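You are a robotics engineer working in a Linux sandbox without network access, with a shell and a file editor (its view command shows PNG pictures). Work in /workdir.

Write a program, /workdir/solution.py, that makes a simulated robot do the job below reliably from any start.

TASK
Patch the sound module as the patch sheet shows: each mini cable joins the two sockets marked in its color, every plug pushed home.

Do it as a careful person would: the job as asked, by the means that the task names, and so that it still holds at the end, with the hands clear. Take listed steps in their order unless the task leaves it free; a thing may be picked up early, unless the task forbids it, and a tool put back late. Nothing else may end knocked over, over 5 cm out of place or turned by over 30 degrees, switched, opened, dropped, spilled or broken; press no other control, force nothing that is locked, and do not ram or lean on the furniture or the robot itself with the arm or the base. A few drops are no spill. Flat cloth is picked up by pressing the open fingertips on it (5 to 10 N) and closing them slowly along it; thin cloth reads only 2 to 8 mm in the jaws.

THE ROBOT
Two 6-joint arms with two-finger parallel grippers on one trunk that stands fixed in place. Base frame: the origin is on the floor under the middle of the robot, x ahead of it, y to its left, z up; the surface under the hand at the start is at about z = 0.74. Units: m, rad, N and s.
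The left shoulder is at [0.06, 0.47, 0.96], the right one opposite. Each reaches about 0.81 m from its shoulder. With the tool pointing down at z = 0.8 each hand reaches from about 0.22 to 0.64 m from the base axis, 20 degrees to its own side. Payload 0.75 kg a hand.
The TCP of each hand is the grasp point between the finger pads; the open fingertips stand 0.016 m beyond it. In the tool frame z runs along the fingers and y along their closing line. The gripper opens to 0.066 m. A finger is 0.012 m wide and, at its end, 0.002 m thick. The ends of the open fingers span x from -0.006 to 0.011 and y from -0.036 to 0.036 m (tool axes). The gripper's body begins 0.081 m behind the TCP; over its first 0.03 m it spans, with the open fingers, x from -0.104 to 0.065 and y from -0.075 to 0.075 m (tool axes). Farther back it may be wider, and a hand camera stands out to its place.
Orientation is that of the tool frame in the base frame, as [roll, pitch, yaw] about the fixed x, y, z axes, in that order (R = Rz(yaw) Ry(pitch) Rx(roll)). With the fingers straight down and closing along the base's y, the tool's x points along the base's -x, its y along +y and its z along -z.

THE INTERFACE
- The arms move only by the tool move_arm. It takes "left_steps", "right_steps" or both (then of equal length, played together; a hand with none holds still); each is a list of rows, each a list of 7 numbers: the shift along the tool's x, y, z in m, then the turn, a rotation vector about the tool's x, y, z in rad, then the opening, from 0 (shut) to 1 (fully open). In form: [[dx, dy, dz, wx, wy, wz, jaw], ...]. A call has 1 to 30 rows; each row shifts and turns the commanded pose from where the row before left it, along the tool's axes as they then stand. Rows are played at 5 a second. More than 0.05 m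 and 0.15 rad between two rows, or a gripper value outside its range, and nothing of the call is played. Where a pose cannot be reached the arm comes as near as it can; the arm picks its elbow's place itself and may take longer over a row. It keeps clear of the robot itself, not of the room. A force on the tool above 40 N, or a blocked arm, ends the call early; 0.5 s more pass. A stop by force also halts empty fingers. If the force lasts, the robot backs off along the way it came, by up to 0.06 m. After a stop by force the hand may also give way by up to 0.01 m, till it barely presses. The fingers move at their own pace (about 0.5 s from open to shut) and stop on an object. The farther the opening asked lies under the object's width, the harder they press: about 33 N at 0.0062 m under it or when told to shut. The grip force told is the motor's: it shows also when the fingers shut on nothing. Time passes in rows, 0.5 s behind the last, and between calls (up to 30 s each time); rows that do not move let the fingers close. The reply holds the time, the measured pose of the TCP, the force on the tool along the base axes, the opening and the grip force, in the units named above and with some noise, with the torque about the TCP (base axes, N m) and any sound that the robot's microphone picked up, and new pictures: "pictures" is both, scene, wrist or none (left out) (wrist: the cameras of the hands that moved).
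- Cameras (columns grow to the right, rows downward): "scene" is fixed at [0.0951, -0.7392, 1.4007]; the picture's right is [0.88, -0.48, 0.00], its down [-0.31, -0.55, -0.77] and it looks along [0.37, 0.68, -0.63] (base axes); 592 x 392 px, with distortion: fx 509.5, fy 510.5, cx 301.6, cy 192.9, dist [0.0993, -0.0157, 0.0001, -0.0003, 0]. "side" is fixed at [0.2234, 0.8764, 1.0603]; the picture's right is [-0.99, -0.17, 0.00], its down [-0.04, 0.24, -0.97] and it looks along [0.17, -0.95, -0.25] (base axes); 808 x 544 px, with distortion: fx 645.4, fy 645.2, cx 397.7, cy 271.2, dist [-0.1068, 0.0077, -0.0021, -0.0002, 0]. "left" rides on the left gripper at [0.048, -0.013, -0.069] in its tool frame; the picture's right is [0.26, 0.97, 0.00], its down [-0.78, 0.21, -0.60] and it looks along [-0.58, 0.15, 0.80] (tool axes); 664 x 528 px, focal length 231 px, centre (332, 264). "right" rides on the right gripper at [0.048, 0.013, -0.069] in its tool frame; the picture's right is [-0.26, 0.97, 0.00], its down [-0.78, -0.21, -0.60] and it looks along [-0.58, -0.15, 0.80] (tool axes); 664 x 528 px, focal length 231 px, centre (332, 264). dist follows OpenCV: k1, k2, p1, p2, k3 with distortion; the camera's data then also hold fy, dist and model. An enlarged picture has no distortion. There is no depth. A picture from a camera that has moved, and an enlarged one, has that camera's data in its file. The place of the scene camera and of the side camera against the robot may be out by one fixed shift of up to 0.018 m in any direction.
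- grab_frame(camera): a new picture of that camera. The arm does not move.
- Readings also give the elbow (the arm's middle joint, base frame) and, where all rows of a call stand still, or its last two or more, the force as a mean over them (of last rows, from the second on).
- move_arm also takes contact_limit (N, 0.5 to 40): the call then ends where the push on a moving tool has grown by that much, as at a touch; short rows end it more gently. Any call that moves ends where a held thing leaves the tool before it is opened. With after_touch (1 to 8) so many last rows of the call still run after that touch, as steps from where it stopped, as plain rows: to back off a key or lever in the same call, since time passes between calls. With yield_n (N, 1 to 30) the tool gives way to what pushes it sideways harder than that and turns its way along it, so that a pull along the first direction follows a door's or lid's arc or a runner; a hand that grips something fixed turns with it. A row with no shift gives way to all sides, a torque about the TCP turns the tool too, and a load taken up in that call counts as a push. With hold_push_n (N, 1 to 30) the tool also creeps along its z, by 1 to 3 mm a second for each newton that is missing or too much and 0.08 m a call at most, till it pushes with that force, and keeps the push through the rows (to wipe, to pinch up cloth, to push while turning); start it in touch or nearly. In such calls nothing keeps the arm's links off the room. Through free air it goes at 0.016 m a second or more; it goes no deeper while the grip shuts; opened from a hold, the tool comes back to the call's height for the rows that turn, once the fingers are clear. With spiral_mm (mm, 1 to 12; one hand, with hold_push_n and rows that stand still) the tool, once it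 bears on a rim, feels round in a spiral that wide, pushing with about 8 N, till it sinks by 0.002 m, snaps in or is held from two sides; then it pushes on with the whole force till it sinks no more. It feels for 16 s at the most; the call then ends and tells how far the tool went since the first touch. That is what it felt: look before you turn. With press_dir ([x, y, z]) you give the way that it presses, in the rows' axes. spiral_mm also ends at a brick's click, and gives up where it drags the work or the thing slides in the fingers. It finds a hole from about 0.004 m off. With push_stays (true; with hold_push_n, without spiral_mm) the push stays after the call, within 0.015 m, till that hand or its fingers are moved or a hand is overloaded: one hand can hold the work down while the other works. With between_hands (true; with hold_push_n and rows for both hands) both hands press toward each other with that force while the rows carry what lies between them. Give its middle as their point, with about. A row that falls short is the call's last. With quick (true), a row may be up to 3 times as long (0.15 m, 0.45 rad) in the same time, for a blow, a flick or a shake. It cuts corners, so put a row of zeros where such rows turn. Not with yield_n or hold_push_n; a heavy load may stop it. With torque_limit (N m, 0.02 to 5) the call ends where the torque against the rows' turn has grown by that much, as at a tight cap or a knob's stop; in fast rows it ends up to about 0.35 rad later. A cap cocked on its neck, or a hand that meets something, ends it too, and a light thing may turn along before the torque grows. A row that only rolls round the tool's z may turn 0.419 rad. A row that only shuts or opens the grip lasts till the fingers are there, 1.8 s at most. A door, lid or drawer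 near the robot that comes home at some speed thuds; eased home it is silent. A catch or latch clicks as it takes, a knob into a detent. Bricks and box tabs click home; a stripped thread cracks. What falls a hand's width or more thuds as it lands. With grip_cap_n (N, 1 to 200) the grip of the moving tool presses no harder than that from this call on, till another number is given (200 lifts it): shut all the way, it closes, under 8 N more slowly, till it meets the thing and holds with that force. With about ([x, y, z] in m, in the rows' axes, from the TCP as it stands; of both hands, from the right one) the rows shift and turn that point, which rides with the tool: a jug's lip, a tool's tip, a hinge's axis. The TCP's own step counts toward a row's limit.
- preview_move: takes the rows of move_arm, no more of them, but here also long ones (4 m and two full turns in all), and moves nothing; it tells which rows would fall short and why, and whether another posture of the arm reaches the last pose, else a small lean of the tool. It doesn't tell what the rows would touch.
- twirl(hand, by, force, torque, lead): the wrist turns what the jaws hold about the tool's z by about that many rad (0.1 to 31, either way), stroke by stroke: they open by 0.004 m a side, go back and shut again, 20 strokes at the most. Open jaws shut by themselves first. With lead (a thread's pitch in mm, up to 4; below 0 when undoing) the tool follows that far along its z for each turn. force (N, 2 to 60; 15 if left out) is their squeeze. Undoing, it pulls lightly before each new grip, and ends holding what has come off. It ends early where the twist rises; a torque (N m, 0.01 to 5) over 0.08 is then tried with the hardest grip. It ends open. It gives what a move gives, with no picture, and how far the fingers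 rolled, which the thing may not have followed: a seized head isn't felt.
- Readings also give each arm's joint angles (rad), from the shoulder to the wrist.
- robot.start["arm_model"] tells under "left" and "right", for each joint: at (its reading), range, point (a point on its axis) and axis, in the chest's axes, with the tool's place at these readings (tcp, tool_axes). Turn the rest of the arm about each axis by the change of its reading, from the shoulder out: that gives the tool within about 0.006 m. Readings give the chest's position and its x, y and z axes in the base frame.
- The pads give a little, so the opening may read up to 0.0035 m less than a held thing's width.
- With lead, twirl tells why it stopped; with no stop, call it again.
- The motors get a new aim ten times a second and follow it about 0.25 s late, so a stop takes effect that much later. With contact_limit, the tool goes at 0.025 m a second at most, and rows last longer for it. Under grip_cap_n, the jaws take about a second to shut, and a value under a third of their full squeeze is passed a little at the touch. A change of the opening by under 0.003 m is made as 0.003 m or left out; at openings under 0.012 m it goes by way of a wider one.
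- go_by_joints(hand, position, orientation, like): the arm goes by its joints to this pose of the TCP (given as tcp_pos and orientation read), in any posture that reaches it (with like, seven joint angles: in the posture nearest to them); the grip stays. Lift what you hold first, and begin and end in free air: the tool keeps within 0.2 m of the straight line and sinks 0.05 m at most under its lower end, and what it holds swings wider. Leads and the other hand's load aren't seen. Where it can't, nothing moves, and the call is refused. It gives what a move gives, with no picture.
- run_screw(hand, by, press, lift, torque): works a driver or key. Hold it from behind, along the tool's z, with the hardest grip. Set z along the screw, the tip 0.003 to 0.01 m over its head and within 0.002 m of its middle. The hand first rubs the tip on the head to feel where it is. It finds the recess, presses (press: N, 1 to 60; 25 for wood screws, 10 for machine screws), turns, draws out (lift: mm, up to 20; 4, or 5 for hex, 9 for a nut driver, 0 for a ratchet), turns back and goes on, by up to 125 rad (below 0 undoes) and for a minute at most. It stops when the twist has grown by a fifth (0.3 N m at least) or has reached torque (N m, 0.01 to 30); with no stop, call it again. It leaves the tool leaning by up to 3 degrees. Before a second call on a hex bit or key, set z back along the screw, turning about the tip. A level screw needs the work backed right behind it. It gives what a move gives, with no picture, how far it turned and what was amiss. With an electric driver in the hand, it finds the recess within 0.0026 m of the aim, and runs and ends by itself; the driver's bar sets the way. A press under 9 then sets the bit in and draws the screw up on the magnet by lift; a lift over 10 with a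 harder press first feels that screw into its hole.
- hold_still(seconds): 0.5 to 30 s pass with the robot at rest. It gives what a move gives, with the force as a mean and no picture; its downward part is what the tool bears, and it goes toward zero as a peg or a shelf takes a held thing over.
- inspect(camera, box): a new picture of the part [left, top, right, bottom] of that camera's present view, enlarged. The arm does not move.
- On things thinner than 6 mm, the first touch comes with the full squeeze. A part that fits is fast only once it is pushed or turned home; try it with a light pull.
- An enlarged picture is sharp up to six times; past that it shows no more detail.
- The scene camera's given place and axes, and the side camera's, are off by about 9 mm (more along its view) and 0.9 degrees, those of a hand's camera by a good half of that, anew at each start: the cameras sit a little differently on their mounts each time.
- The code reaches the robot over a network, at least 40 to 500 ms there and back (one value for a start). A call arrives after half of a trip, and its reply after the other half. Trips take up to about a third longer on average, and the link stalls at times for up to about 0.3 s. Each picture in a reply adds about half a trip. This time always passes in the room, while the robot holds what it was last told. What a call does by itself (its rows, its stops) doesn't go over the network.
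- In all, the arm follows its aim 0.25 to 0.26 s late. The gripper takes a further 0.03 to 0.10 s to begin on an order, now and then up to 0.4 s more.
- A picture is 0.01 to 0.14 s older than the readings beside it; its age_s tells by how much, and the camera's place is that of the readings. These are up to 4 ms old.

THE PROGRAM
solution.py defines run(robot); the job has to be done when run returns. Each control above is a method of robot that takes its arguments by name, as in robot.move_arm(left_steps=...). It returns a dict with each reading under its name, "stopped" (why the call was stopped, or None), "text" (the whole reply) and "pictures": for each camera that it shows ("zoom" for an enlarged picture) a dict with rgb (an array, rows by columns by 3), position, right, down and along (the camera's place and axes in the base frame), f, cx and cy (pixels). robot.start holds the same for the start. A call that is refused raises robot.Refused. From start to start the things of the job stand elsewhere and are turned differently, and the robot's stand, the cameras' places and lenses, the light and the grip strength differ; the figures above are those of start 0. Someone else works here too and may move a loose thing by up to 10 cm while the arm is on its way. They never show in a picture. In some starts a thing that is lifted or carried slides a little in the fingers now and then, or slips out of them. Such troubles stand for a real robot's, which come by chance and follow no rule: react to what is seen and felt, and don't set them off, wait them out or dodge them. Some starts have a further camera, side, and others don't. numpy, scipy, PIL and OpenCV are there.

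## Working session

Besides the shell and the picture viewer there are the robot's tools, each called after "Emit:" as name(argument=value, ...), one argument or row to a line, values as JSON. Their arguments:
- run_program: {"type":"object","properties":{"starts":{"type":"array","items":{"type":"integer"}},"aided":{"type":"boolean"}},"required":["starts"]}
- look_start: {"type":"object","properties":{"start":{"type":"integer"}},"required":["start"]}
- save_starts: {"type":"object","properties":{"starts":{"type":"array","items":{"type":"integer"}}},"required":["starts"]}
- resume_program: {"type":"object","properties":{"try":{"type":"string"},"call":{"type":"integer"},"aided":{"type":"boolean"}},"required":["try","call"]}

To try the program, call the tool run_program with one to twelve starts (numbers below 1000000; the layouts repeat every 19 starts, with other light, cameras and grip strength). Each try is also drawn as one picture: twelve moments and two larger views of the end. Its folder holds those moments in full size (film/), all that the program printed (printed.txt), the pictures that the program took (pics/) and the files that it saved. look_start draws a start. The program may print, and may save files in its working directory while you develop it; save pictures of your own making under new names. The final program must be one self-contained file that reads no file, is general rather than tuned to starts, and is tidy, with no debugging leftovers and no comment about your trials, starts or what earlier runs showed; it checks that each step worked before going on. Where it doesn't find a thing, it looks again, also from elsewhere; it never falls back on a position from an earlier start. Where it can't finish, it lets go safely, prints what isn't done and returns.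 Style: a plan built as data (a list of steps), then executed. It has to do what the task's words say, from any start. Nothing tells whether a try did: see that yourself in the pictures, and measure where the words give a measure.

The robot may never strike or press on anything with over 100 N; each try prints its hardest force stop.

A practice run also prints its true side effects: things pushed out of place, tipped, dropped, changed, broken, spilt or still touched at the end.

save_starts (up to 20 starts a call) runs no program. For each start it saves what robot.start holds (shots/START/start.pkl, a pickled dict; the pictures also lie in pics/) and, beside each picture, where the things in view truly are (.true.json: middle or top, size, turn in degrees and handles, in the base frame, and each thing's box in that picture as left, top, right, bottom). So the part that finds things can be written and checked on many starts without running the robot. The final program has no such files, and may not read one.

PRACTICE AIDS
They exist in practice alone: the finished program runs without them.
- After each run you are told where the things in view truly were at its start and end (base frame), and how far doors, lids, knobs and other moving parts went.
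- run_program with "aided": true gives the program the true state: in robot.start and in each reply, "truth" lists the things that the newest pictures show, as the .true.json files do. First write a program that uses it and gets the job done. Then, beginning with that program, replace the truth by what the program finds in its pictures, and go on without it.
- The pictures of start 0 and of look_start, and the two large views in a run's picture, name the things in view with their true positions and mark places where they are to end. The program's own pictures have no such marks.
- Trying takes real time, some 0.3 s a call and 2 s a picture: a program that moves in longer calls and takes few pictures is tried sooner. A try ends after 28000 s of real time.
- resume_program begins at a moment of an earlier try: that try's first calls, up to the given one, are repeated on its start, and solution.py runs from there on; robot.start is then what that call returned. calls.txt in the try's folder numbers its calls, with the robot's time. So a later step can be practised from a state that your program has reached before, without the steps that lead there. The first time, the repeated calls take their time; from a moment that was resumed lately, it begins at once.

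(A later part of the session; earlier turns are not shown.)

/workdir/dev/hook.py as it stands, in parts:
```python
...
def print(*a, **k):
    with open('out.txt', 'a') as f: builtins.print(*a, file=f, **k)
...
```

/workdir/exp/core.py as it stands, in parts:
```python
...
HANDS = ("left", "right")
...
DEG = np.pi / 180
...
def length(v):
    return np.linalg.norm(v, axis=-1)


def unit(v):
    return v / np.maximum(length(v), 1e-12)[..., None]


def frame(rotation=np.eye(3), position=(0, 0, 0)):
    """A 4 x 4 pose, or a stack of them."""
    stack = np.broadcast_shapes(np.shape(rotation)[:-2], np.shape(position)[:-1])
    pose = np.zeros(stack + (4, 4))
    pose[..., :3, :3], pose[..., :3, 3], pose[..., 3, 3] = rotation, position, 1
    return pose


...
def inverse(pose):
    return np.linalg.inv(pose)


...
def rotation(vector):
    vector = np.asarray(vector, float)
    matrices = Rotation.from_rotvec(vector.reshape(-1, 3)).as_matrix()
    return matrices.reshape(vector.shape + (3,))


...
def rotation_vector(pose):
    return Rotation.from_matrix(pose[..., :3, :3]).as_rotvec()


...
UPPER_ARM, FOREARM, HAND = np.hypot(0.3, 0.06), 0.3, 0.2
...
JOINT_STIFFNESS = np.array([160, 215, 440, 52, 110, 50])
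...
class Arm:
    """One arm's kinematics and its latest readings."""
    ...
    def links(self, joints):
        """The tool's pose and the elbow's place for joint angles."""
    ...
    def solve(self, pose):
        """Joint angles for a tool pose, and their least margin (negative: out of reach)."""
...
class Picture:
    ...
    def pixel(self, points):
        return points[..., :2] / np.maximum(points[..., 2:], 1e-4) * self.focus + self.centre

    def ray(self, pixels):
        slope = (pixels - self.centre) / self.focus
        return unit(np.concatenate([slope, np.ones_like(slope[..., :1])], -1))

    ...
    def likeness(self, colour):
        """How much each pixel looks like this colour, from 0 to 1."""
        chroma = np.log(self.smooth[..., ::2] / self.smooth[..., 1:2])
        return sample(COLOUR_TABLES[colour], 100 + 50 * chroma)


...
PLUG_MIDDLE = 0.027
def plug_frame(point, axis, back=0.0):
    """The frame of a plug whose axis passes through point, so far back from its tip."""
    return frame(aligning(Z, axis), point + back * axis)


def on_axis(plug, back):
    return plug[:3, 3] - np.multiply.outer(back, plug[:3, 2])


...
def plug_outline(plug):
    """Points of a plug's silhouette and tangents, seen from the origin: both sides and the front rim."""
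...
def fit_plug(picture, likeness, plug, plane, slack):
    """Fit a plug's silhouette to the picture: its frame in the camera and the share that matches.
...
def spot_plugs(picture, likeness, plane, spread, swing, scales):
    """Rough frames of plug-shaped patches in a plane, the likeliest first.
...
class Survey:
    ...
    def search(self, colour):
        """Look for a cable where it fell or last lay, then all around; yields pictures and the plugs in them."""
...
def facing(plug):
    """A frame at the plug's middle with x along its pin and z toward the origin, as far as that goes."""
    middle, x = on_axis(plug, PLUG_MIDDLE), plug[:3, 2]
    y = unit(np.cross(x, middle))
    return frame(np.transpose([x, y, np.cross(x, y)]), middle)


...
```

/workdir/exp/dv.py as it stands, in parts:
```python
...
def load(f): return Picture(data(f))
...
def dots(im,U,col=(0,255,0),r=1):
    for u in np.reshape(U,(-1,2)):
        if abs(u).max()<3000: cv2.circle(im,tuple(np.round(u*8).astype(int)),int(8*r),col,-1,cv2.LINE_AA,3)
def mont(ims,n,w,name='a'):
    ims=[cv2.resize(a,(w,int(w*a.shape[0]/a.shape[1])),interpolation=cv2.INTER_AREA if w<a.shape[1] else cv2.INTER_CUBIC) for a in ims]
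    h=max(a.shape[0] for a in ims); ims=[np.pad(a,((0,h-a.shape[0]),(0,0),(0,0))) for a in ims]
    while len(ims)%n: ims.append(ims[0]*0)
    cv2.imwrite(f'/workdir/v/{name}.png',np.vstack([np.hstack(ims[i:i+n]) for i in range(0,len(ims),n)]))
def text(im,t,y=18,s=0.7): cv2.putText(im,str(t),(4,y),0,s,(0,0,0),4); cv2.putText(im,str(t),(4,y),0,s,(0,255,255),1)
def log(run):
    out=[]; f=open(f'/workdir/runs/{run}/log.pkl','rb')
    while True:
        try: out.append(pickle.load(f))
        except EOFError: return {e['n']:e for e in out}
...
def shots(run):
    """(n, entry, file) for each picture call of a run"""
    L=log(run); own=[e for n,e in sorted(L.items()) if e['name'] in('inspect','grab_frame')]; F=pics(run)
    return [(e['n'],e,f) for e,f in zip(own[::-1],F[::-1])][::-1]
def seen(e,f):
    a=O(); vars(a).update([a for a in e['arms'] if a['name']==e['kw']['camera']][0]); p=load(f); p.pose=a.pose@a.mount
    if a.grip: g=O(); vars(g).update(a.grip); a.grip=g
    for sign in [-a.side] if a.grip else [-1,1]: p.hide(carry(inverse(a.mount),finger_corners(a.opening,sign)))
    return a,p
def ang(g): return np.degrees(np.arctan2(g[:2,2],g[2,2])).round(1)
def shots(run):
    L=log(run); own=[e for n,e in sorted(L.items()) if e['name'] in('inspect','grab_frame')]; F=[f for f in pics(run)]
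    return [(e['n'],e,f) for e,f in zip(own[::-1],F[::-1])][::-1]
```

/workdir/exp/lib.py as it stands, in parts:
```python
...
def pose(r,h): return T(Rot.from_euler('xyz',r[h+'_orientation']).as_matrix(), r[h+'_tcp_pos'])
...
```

View /workdir/v/a.png

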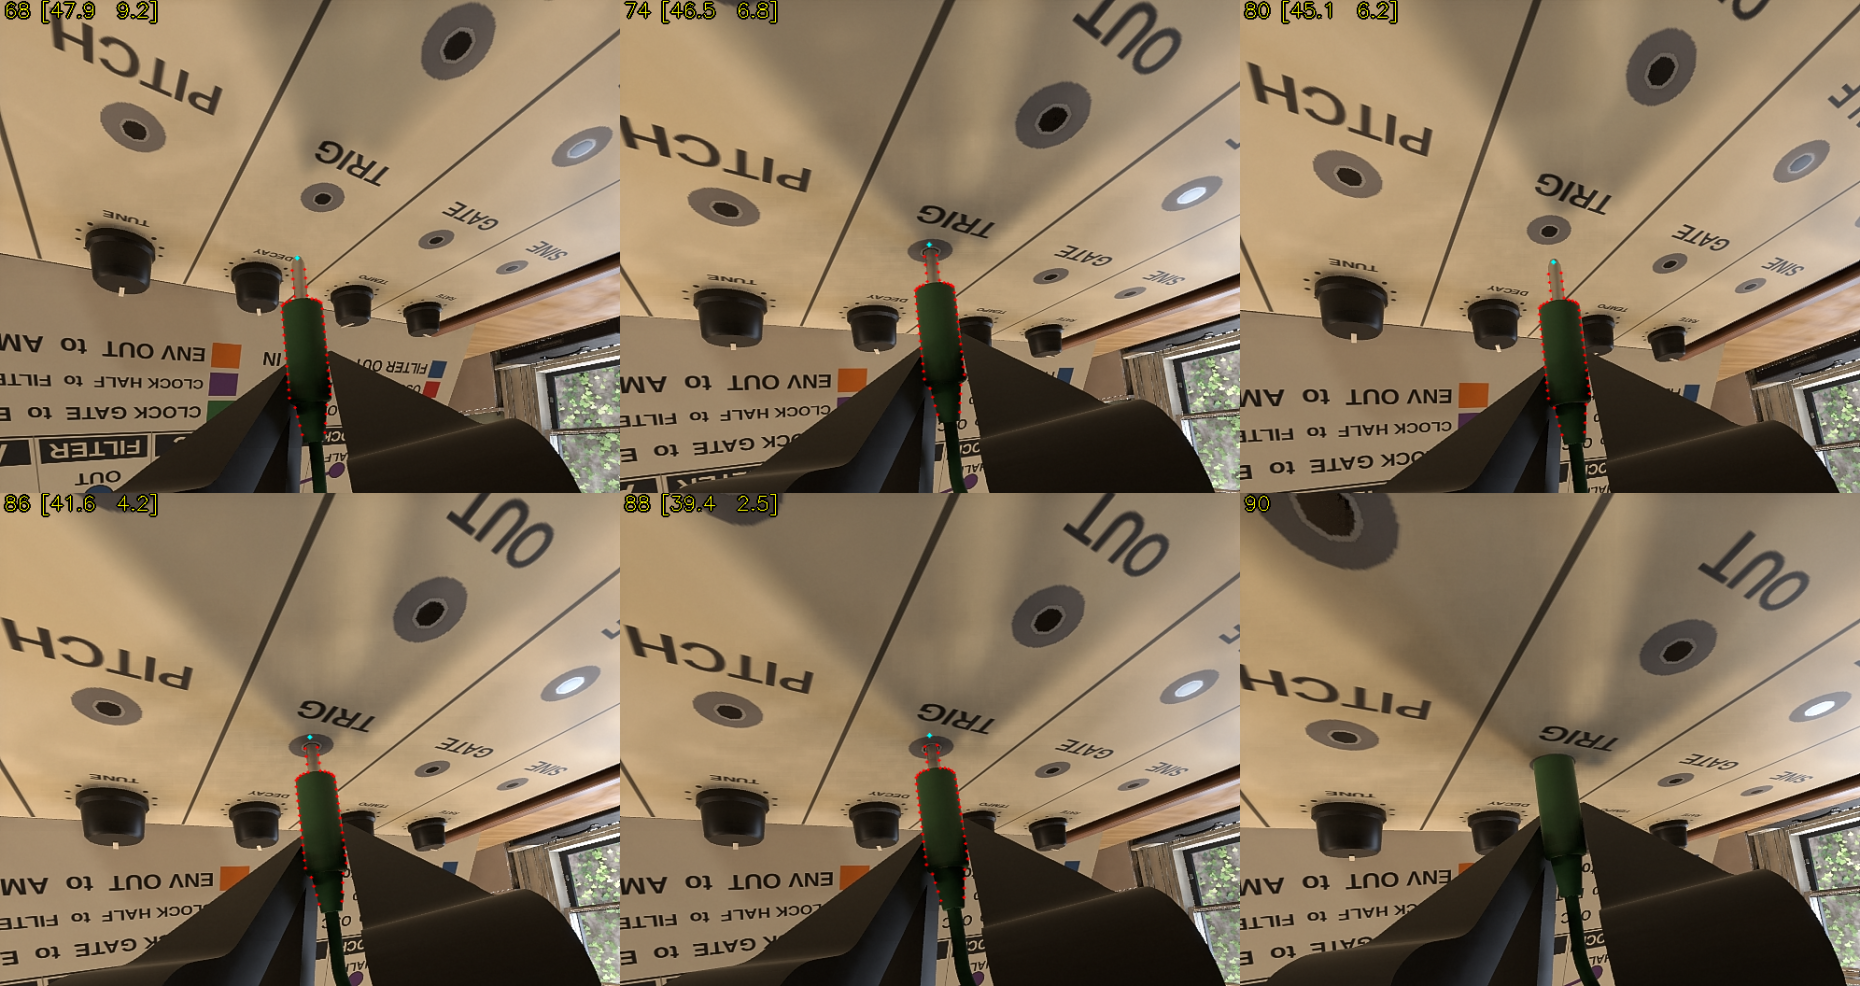

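```bash
cd /workdir/exp && cat > fr.py <<'EOF'
from dv import *
import re
def vec(t,k):
    m=re.search(k+r': (\[[^\]]*\])',t); return np.array(json.loads(m.group(1))) if m else None
def jac(a, q):
    T = a.links(q)[0]; U = a.links(q + 1e-6 * np.eye(6))[0]
    return np.c_[U[:, :3, 3] - T[:3, 3], rotation_vector(U @ inverse(T))].T / 1e-6
def moves(run,h):
    """per move of hand h: n, cmd path joints, q before, q after, tau, stopped"""
    st=pickle.load(open(f'/workdir/runs/{run}/start.pkl','rb')); a=Arm(h,st); C=a.pose.copy(); out=[]
    for n,e in sorted(log(run).items()):
        if e['name']!='move_arm' or h+'_steps' not in e['kw']: continue
        t=e['text']; q0=a.joints; path=[a.solve(C)[0]]
        for r in e['kw'][h+'_steps']: C=C@frame(rotation(r[3:6]),r[:3]); path.append(a.solve(C)[0])
        a.pose=frame(Rotation.from_euler('xyz',vec(t,h+'_orientation')).as_matrix(),vec(t,h+'_tcp_pos')); a.joints=a.solve(a.pose)[0]
        w=np.r_[vec(t,h+'_wrist_force'),vec(t,h+'_moment')]; stop='stopped in' in t
        out.append(dict(n=n,path=np.array(path),q0=q0,q=a.joints,raw=vec(t,h+'_joint angles'),tau=jac(a,a.joints).T@w,w=w,stop=stop,arm=a))
        if stop: C=a.pose.copy()
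    return out
if __name__=='__main__':
    np.set_printoptions(precision=1, suppress=True, linewidth=200)
    I=lambda v:' '.join(f'{x:4.0f}' for x in np.clip(v*1e3,-999,999))
    for m in moves(sys.argv[1],sys.argv[2]):
        if int(sys.argv[3])<=m['n']<=int(sys.argv[4]):
            print(f"{m['n']:3d} {len(m['path'])-1:2d} dcmd",I(m['path'][-1]-m['path'][0]),'| dq',I(m['q']-m['q0']),'| cmd-q',I(m['path'][-1]-m['q']),'| -tau/K',I(-m['tau']/JOINT_STIFFNESS),'STOP' if m['stop'] else '')
EOF
python3 fr.py 023_start3 right 60 92; echo; python3 fr.py 023_start3 right 187 212; echo; python3 fr.py 023_start3 left 92 136
```

```text
 65 22 dcmd  -99  671  217 -999 -250 -424 | dq -102  617  189 -999 -261 -410 | cmd-q   -1   10    3    7   -1   -9 | -tau/K   -3    3    2    0    2   -1 
 67  4 dcmd  -34  245 -347  193   21 -182 | dq  -33  238 -321  190   12 -185 | cmd-q   -3   16  -23   10    8   -7 | -tau/K    1   -1   -3   -3   -8   -0 
 69  1 dcmd   -6   30  -33   49  -26  -17 | dq   -4   36  -47   54   -6  -23 | cmd-q   -5   11   -9    5  -12   -1 | -tau/K    5    1   -3   -1  -11    0 
 71  2 dcmd   -8   28  -68  157   72 -142 | dq   -8   32  -74  159   63 -140 | cmd-q   -5    7   -3    2   -3   -3 | -tau/K    7   -1   -4    0  -11   -0 
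 73  2 dcmd   14  -44   63 -115  -55  109 | dq    6   -2   47 -106  -53  105 | cmd-q    2  -35   12   -8   -5    2 | -tau/K   -4    1    5    2   12   -1 
 75  1 dcmd  -10  -20   17   32  -11  -21 | dq   -2  -10   14    8   -8   -2 | cmd-q   -6  -45   15   17   -8  -17 | -tau/K   -8   -4    2   -1    9   -0 
 77  1 dcmd   -3   -2  -42   79   44  -74 | dq   -5   -7  -19   91   37  -87 | cmd-q   -3  -39   -9    5    0   -5 | -tau/K    1  -14   -4   -3   -5    1 
 79  2 dcmd   -5   46  -46   70   40  -67 | dq   -6    0  -32   67   31  -60 | cmd-q   -3    6  -22    8    9  -12 | -tau/K    2   -2   -4   -0   -9    1 
 81  1 dcmd   13    2   45  -81  -46   76 | dq    8   -0   24  -74  -36   69 | cmd-q    2    9   -1    1   -0   -4 | -tau/K   -0    6    2    2    3   -0 
 83  3 dcmd   -9    8   30  -35  -37   39 | dq   -5    5   22  -35  -27   39 | cmd-q   -2   12    7    1  -10   -4 | -tau/K   -3   11    3   -1    2   -2 
 85 11 dcmd    9  -19    1   -4   10   10 | dq    5   12  -15   -1   13    4 | cmd-q    2  -19   23   -2  -13    2 | -tau/K    0   10    5    4    8   -0 
 87 11 dcmd    2   -6   -6    2   12   -1 | dq    2   -2    5    1    1   -1 | cmd-q    3  -24   13   -1   -2    2 | -tau/K   -0    3    3    3    8    0 
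 89  7 dcmd   -0   49  -19  -14  -15   11 | dq   -1   27  -17  -13   -7   10 | cmd-q    3   -2   12   -2  -10    3 | -tau/K    7    7   -1    2   -9    1 
 91  1 dcmd    0    0   -0    0    0   -0 | dq    2    4   -3    5    0   -1 | cmd-q    1   -6   15   -7  -10    5 | -tau/K   -1    4   -0   -0   -4    0 
 92  6 dcmd   40 -314  361 -133  -40  166 | dq   41 -283  370 -154  -49  189 | cmd-q    0  -37    6   14   -1  -18 | -tau/K   -1   -1    3    2    7   -1 

188 22 dcmd  -71  554  366 -999 -172  -60 | dq  -75  557  354 -999 -171  -48 | cmd-q   -0   15   -4    6   -2  -10 | -tau/K    1    6    2    4    0   -0 
190  4 dcmd  -54  213 -269   69  -54  -75 | dq  -52  215 -260   81  -52  -91 | cmd-q   -3   13  -12   -6   -4    5 | -tau/K    4    2   -2   -2   -8    1 
192  3 dcmd  -32   36  -88  374   40 -338 | dq  -33   42  -95  366   37 -333 | cmd-q   -3    7   -5    2   -1   -0 | -tau/K    2   -1   -4   -3  -10    1 
194  3 dcmd   28  -23   89 -323  -66  314 | dq   23   -0   73 -302  -60  303 | cmd-q    2  -16   11  -19   -7   11 | -tau/K   -4    0    3    2    6   -1 
196  1 dcmd   -8   -9   17   11   -2  -10 | dq   -1    0   13    4   -2   -7 | cmd-q   -5  -25   15  -12   -7    8 | -tau/K   -6    5    5    5   11   -2 
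198  1 dcmd   -3   -4  -15    7   -3  -10 | dq   -4   -1    2    7   -3   -8 | cmd-q   -4  -28   -3  -12   -8    6 | -tau/K   -3   -9   -4   -5   -3    0 
200  1 dcmd   11   -1   29 -103  -12  102 | dq    4   -1   14 -106  -11  100 | cmd-q    2  -28   13   -9   -8    8 | -tau/K   -5   -4    2    0    6   -1 
202  2 dcmd  -15   -3  -43  168   25 -166 | dq  -10   -1  -22  160   15 -157 | cmd-q   -3  -29   -9   -1    2   -1 | -tau/K   -0   -4   -1   -2   -0    0 
204  2 dcmd   15    8   38 -168  -27  165 | dq    9   -1   33 -173  -23  174 | cmd-q    3  -20   -4    4   -2   -9 | -tau/K   -6   -2    2    1    6   -0 
206  3 dcmd   -1   43  -14  -26  -10   25 | dq    1    8  -11   -5   -3   -1 | cmd-q    1   15   -7  -17   -9   17 | -tau/K    2    5   -1   -2   -7   -1 
208 11 dcmd    4  -26   41  -10    8   12 | dq    3  -13   28  -26   -6   28 | cmd-q    1    2    5   -1    5    1 | -tau/K   -5    8    4    5    7   -1 
210 11 dcmd    4  -24   20  -20   -3   21 | dq    3   -6   21  -18   -4   23 | cmd-q    2  -16    4   -3    6   -0 | -tau/K   -4    8    6    8   10   -1 

 93 17 dcmd -187  146   44  569   29 -443 | dq -185  146   29  564   28 -436 | cmd-q   -1   15    8   12    1  -12 | -tau/K    1    5    2   -2   -0    1 
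 95  4 dcmd   63  189 -193  104  -25  -46 | dq   62  189 -181   96  -30  -41 | cmd-q    0   15   -4   21    5  -16 | -tau/K   -1    4   -2    6   -5    1 
 97  2 dcmd   -1   42   25   97   21 -110 | dq    0   48    6  101   22 -117 | cmd-q   -1    9   15   17    4   -9 | -tau/K    1    4    1   -3    0   -0 
 99  2 dcmd  -15   29   22  105   57 -118 | dq  -12   26   28  114   54 -125 | cmd-q   -3   12    9    8    6   -2 | -tau/K    0    5    2   -3   -1    1 
101  3 dcmd   24  -61  -50 -191 -110  194 | dq   22  -16  -39 -171  -98  179 | cmd-q   -1  -33   -2  -11   -6   13 | -tau/K   -5    4    3   -6   -3    0 
103  4 dcmd  -24   64   58  253  151 -244 | dq  -22   20   41  231  132 -221 | cmd-q   -4   11   16   11   14  -10 | -tau/K   -0    6    2   -4   -2    0 
105  3 dcmd   10  -52  -27 -106  -77   95 | dq    5   -9  -16 -104  -64   95 | cmd-q    2  -32    4   10    1  -10 | -tau/K   -2   -2   -0    0   -1   -1 
107  1 dcmd    6  -11   12  -11  -11   11 | dq    4   -6   -2  -11   -6   13 | cmd-q    3  -38   18    9   -4  -12 | -tau/K    4    2    3   -7    1   -0 
109  1 dcmd  -10   -4    2   -9   -2   -1 | dq   -6   -3    1   -9    1   -3 | cmd-q   -1  -39   19    9   -7  -10 | -tau/K    2    4    4  -10    1   -1 
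111  3 dcmd    6   53  -15   33   17  -34 | dq    4   -1    6   25    0  -29 | cmd-q    1   15   -3   16   10  -16 | -tau/K   -5    3   -2    5   -4    0 
113 11 dcmd   -4  -27   25    5   -7  -11 | dq   -0    4    5    5   -3  -14 | cmd-q   -3  -16   17   16    6  -13 | -tau/K   -4    1    2   -4    0    0 
115 11 dcmd    2  -10   -3   -9   -9    6 | dq    2   -0   -3  -12   -7   12 | cmd-q   -2  -26   18   18    4  -18 | -tau/K    1    5    5  -11    1    1 
117  1 dcmd   -0   -0    0    0    0   -0 | dq   -0   -1    1    2    1   -1 | cmd-q   -2  -25   16   17    2  -17 | -tau/K   -1    3    5   -9    1    1 
118  4 dcmd    0 -132   -9 -168  -38  203 | dq   -1 -125    8 -156  -34  188 | cmd-q   -0  -32   -1    5   -2   -2 | -tau/K    2    0    1   -4    1   -1 
120  3 dcmd  -82 -100   80 -288  108  126 | dq  -81 -103   73 -276  101  114 | cmd-q   -1  -30    6   -7    5   10 | -tau/K    2    1    3   -8    5   -1 
122  4 dcmd   73  209 -175  112  -37  -41 | dq   70  160 -158   87  -32  -16 | cmd-q    2   20  -10   19   -0  -16 | -tau/K   -2    2   -2    4   -5    0 
124  2 dcmd  -10   61   -1   65   11  -82 | dq   -4   63   -6   68    1  -81 | cmd-q   -4   18   -6   16   10  -17 | -tau/K   -2    2   -2    4   -3    0 
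126  1 dcmd   15    9  -12  -42  -33   39 | dq    9   14  -16  -29  -19   25 | cmd-q    2   13   -2    3   -5   -3 | -tau/K   -5    5   -1    3   -8   -1 
128  2 dcmd  -19   14   33  105   54 -101 | dq  -11   16   21  108   38 -105 | cmd-q   -6   11   11   -0   11    1 | -tau/K    1    7    3   -5   -0    1 
130  3 dcmd    4   22  -12   28    2  -31 | dq   -3    8   -3   21   16  -13 | cmd-q    1   25    1    7   -3  -17 | -tau/K   -7   21    1   -1  -14   -1 
132 11 dcmd   -9  -22   19    0   13    1 | dq   -6   13   -1   -5    5   -1 | cmd-q   -3  -10   21   12    5  -15 | -tau/K    5    8    6  -15    3    2 
134  7 dcmd    0   48  -30   14    8  -14 | dq   -0   27  -16    2   10  -14 | cmd-q   -3   11    8   24    4  -15 | -tau/K   -3    9    1   -0   -5    1 
136  1 dcmd    0    0    0    0    0    0 | dq   -3    1   -1    6    3   -5 | cmd-q    0   10    9   18    0  -10 | -tau/K   -4    3   -1    4   -3    2 
```

```bash
cd /workdir/exp && cat > fr2.py <<'EOF'
from fr import *
import matplotlib; matplotlib.use('Agg')
EOF
python3 -c "import matplotlib" 2>&1; cat > fr2.py <<'EOF'
from fr import *
np.set_printoptions(precision=1, suppress=True, linewidth=200)
def grav(a,q):
    T,el=a.links(q); wr=T[:3,3]-HAND*T[:3,2]; out=unit((wr-a.shoulder)*(1,1,0))
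    pts=[(a.shoulder+el)/2,el,(el+wr)/2,wr+0.07*T[:3,2]]; m=[.4,.4,.5,.9]
    return sum(mi*(p-a.shoulder)@out for p,mi in zip(pts,m))*9.8, sum(mi*(p-el)@out for p,mi in zip(pts[2:],m[2:]))*9.8
for run in ['023_start0','023_start2','023_start3','020_start0','020_start1','020_start2']:
  for h in HANDS:
    M=moves(run,h); rows=[[] for _ in range(6)]
    for m in M:
        if m['stop']: break
        if len(m['path'])-1 in (7,11) or length(m['w'][:3])>12: continue
        for j in range(6):
            d=m['q'][j]-m['q0'][j]; k=max(0,len(m['path'])-4); e=m['path'][-1,j]-m['path'][k,j]
            if abs(d)>.008 and d*e>0 and abs(e)>.008: rows[j].append((np.sign(d),grav(m['arm'],m['q'])[min(1,max(0,j-1))],(m['path'][-1,j]-m['q'][j])*1e3,abs(m['path'][-1,j]-m['path'][-2,j])))
    s=''
    for j in range(6):
        R=np.array(rows[j])
        if len(R)<8: continue
        A=np.c_[np.ones(len(R)),R[:,0],R[:,0]*R[:,3]*10]
        if j in(1,2): g=R[:,1]-(7 if j==1 else 3); A=np.c_[A,g,g*R[:,0]]
        c=np.linalg.lstsq(A,R[:,2],rcond=None)[0]; s+=f' | {c[1:]} s={np.std(R[:,2]-A@c):.1f}'
        if j==1: s+=f' g{R[:,1].min():.0f}-{R[:,1].max():.0f} n{len(R)}'
    if s: print(run[-8:],h[0],s)
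EOF
python3 fr2.py
```

```text
Traceback (most recent call last):
  File "<string>", line 1, in <module>
    import matplotlib
ModuleNotFoundError: No module named 'matplotlib'
3_start0 l  | [1.7 0.1] s=2.8 | [20.4  4.9 -2.3  2.5] s=3.2 g3-8 n53 | [2.8 8.3 0.4 7. ] s=5.5 | [2.1 4.5] s=5.5 | [4.3 4.7] s=5.0 | [ 3.1 -1.1] s=5.3
3_start0 r  | [0.1 7.5] s=2.5 | [17.6  7.7 -3.8  1.8] s=1.6 g3-7 n11 | [ 4.  -1.4  4.   7. ] s=3.4 | [-2.4 11.6] s=7.2 | [5.9 1.8] s=4.4 | [-1.9 13.7] s=4.9
3_start2 r  | [-3.8 29.3] s=6.4 | [17.8  0.4 -1.5  1.1] s=2.4 g3-8 n12 | [  2.8   5.1 -41.9  11.2] s=3.0 | [ 9.9 -1.9] s=17.7 | [ 11.5 -20. ] s=5.7 | [2.6 5.9] s=13.6
3_start3 l  | [1.4 1.5] s=3.4 | [22.2  3.5 -3.2  1.5] s=4.2 g3-8 n45 | [ 5.4  3.2 -4.1  0.7] s=6.5 | [3.8 2.4] s=10.7 | [2.6 3.6] s=4.8 | [ 6.6 -4. ] s=8.4
3_start3 r  | [2.5 7. ] s=3.1 | [19.   8.7 -3.3  1.9] s=3.7 g3-9 n32 | [ -0.4   7.3 -16.1  12.6] s=6.3 | [1.5 5.2] s=8.1 | [3.2 3.7] s=4.5 | [1.9 2. ] s=8.3
0_start0 l  | [  6.3 -16. ] s=3.0 | [22.7 -1.9 -2.5  2.1] s=3.2 g3-6 n14 | [ 5.1  3.7 -3.7  3.8] s=3.0 | [-5.2 27.2] s=9.1 | [ 5.  -5.1] s=3.7 | [1.7 9.1] s=7.0
0_start0 r  | [1.8 2. ] s=2.6 | [16.7 19.6 -5.1  3. ] s=1.8 g3-8 n12 | [ 18.2  -8.5  22.1 -10.9] s=5.0 | [7.3 3.6] s=8.7 | [4.4 2.4] s=3.4 | [2.5 6. ] s=8.9
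0_start1 r  | [-0.9  1.6] s=1.5 | [22.4  2.4  0.   1.9] s=3.2 g3-6 n9 | [ 6.4  2.6 -2.5 -1.9] s=3.8 | [ 8.2 -1.6] s=8.2 | [ 7.6 -4.3] s=7.8 | [0.9 1.8] s=8.3
0_start2 l  | [2.3 1.3] s=2.2 | [17.   9.  -1.1  1.7] s=2.4 g3-6 n16 | [ 9.8  1.2 -0.2  1.1] s=3.9 | [ 3.3 -0.2] s=9.8 | [ 7.4 -1.8] s=5.7 | [1.6 5.9] s=9.6
0_start2 r  | [-0.1 10.2] s=2.4 | [17.9  7.8 -3.1  1.9] s=2.3 g3-7 n12 | [  3.    2.7 -29.3   9.1] s=2.0 | [3.2 5.6] s=7.9 | [1.2 7.7] s=3.8 | [-0.6 14.1] s=7.6
```

```bash
cd /workdir/exp && cat > t10.py <<'EOF'
from dv import *
ims=[]
for arg in sys.argv[2:]:
    run,ns=arg.split(':'); S=shots(run)
    for n,e,f in S:
        if str(n) in ns.split(','):
            a,p=seen(e,f); im=cv2.imread(f); text(im,f'{run[-6:]} {n} {a.name}'); ims.append(im)
k=int(sys.argv[1]); mont(ims,k,1860//k)
EOF
python3 - <<'EOF'
from dv import *
for s in range(3): print([(n,e['kw']['camera'][0]) for n,e,f in shots(f'023_start{s}')][:32])
EOF
python3 t10.py 4 023_start1:10,21,25,29 023_start2:10,14,36,40 023_start3:10,14,16,20
```

```text
[(2, 'l'), (3, 'r'), (5, 'r'), (7, 'l'), (8, 'r'), (10, 'l'), (12, 'l'), (14, 'l'), (16, 'l'), (18, 'l'), (20, 'l'), (26, 'r'), (28, 'r'), (30, 'r'), (32, 'r'), (34, 'r'), (40, 'l'), (42, 'l'), (44, 'l'), (46, 'l'), (48, 'l'), (50, 'l'), (52, 'l'), (54, 'l'), (56, 'l'), (59, 'r'), (62, 'l'), (64, 'l'), (66, 'l'), (68, 'l'), (70, 'l'), (72, 'l')]
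[(2, 'l'), (3, 'r'), (5, 'r'), (7, 'l'), (8, 'r'), (10, 'l'), (12, 'l'), (14, 'l'), (19, 'l'), (21, 'l'), (23, 'l'), (25, 'l'), (27, 'l'), (29, 'l'), (34, 'l'), (36, 'l'), (38, 'l'), (40, 'l'), (42, 'l'), (47, 'l'), (49, 'l'), (51, 'l'), (53, 'l'), (55, 'l'), (57, 'l'), (62, 'l'), (64, 'l'), (66, 'l'), (68, 'l')]
[(2, 'l'), (3, 'r'), (5, 'l'), (7, 'l'), (8, 'r'), (10, 'l'), (12, 'l'), (14, 'l'), (16, 'l'), (18, 'l'), (23, 'l'), (25, 'l'), (27, 'l'), (32, 'l'), (34, 'l'), (36, 'l'), (38, 'l'), (40, 'l'), (42, 'l'), (49, 'r'), (51, 'r'), (53, 'r'), (55, 'r'), (57, 'r'), (59, 'r'), (65, 'l'), (67, 'l'), (69, 'l'), (71, 'l'), (73, 'l'), (75, 'l'), (77, 'l')]
```

View /workdir/v/a.png

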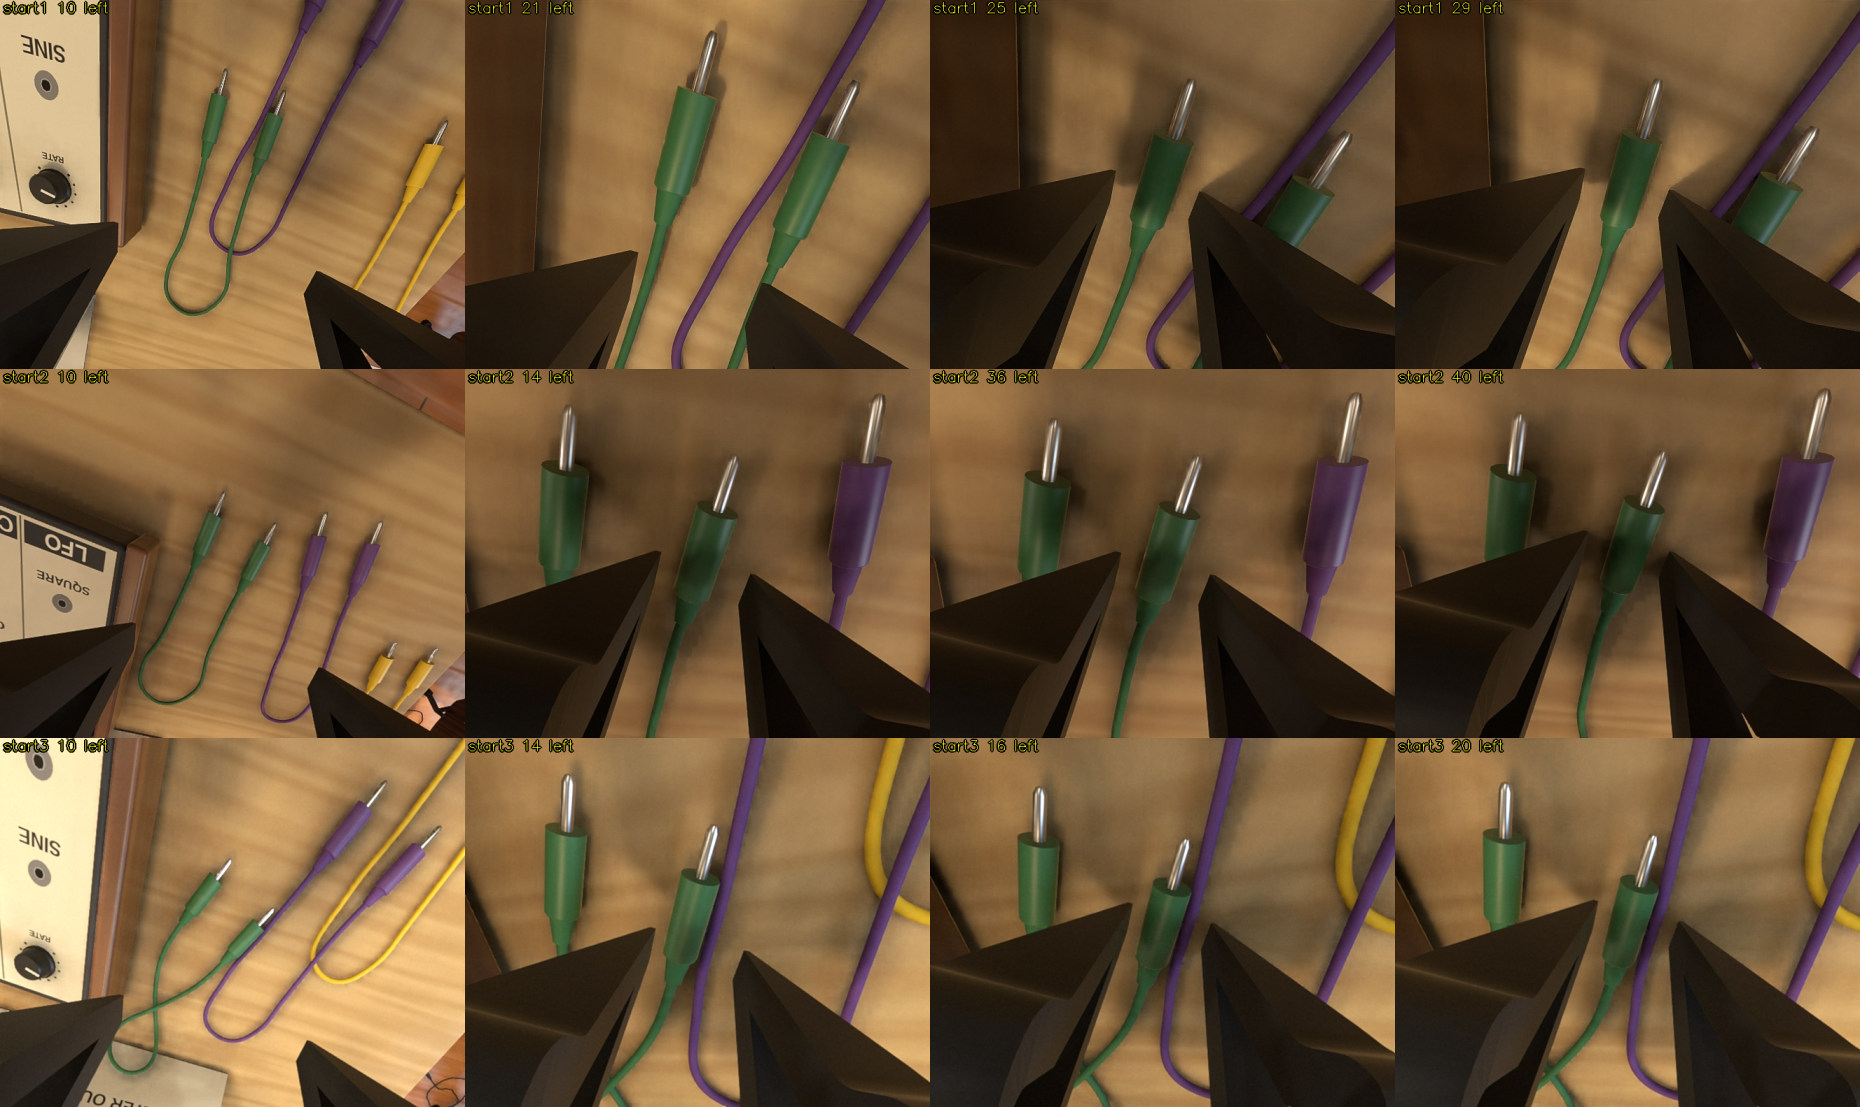

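```bash
cd /workdir/exp && cat > t11.py <<'EOF'
from dv import *
import core
ims=[]
for arg in sys.argv[2:]:
    run,ns=arg.split(':'); S=shots(run)
    for n,e,f in S:
        if str(n) in ns.split(','):
            a,p=seen(e,f); im=cv2.imread(f); lk=p.likeness('green')
            mid=p.pose[:3,3]+p.pose[:3,:3]@p.ray(p.size/2)*0.1
            x=a.pose[:3,0]; plug=plug_frame(mid,x,PLUG_MIDDLE); plane=facing(inverse(p.pose)@plug)
            c=spot_plugs(p,lk,plane,.025,36*DEG,(.88,1,1.14)); c.sort(key=lambda g:length(g[:3,3]-(inverse(p.pose)@plug)[:3,3]))
            g,sh=fit_plug(p,lk,c[0],plane,(.025,.2)); found,hits,shown=fit_plug.last
            u=p.pixel(on_axis(g,.025)); k=4; M=np.array([[k,0,310-k*u[0]],[0,k,620-k*u[1]]],float)
            big=cv2.warpAffine(np.clip(im*1.8,0,255).astype(np.uint8),M,(620,1240),flags=cv2.INTER_CUBIC); T=lambda U:U*k+M[:,2]
            dots(big,T(p.pixel(plug_outline(g)[0])),(0,0,255),2); dots(big,T(found[hits]),(0,255,255),2); dots(big,T(found[~hits]),(255,0,255),2); dots(big,T(p.pixel(g[:3,3])),(255,255,0),3)
            t=a.mount@g; text(big,f'{run[-6:]} {n} {sh:.2f} z={on_axis(t,.027)[2]*1e3:.1f} {ang(t)}'); ims.append(big)
k=int(sys.argv[1]); mont(ims,k,1860//k)
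EOF
python3 t11.py 4 023_start1:25 023_start2:14,40 023_start3:20
```

```text
(no output)
```

View /workdir/v/a.png

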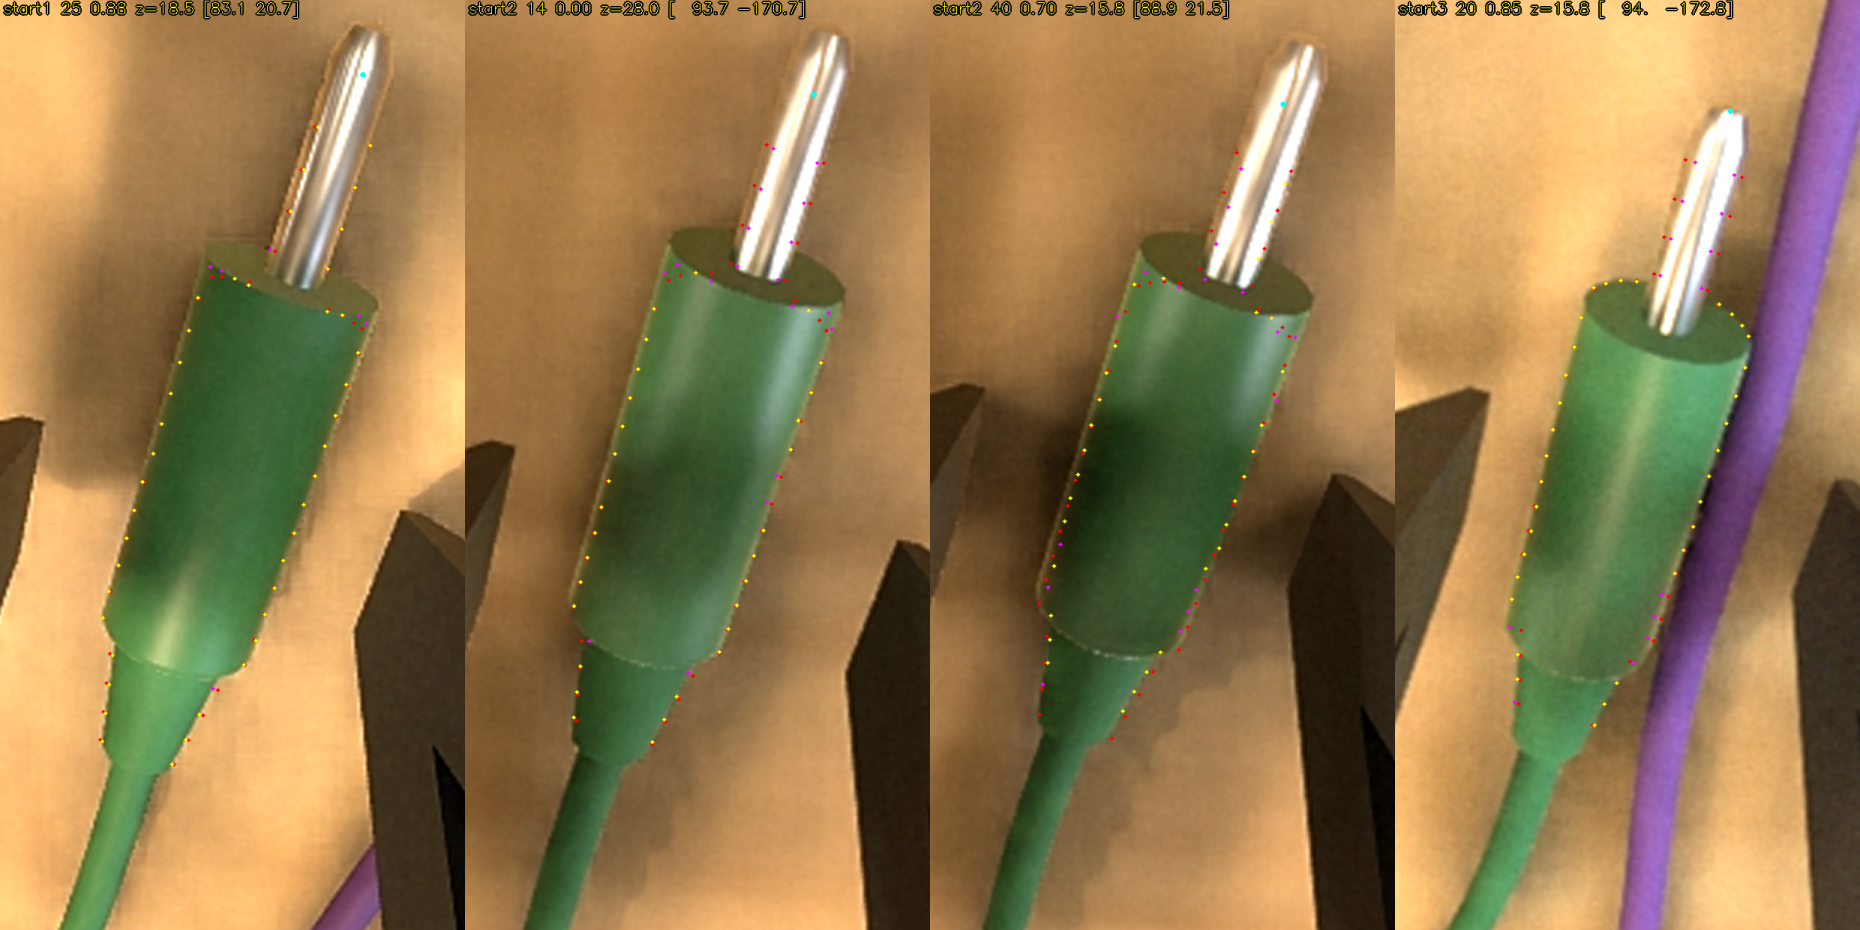

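```bash
cd /workdir && ls runs/023_start0/film runs/023_start3/film runs/023_start2/film | tr '\n' ' '; python3 - <<'EOF'
import sys; sys.path.insert(0,'exp')
from dv import *
ims=[]
for run,ks in (('023_start0',(2,3,4,5,7)),('023_start3',(2,5,8,10,11)),('023_start2',(8,9))):
    F=sorted(glob.glob(f'runs/{run}/film/*.png'))
    for k in ks:
        im=cv2.imread(F[k]); text(im,F[k][9:-4].replace('film/','')); ims.append(im)
mont(ims,4,480)
print(ims[0].shape)
EOF
```

```text
runs/023_start0/film: 00_0s.png 01_15s.png 02_34s.png 03_48s.png 04_64s.png 05_76s.png 06_92s.png 07_104s.png 08_127s.png 09_145s.png 10_172s.png 11_187s.png  runs/023_start2/film: 00_0s.png 01_11s.png 02_29s.png 03_42s.png 04_55s.png 05_69s.png 06_89s.png 07_101s.png 08_112s.png 09_127s.png 10_152s.png 11_166s.png  runs/023_start3/film: 00_0s.png 01_18s.png 02_35s.png 03_55s.png 04_74s.png 05_91s.png 06_116s.png 07_137s.png 08_161s.png 09_191s.png 10_226s.png 11_263s.png (400, 640, 3)
```

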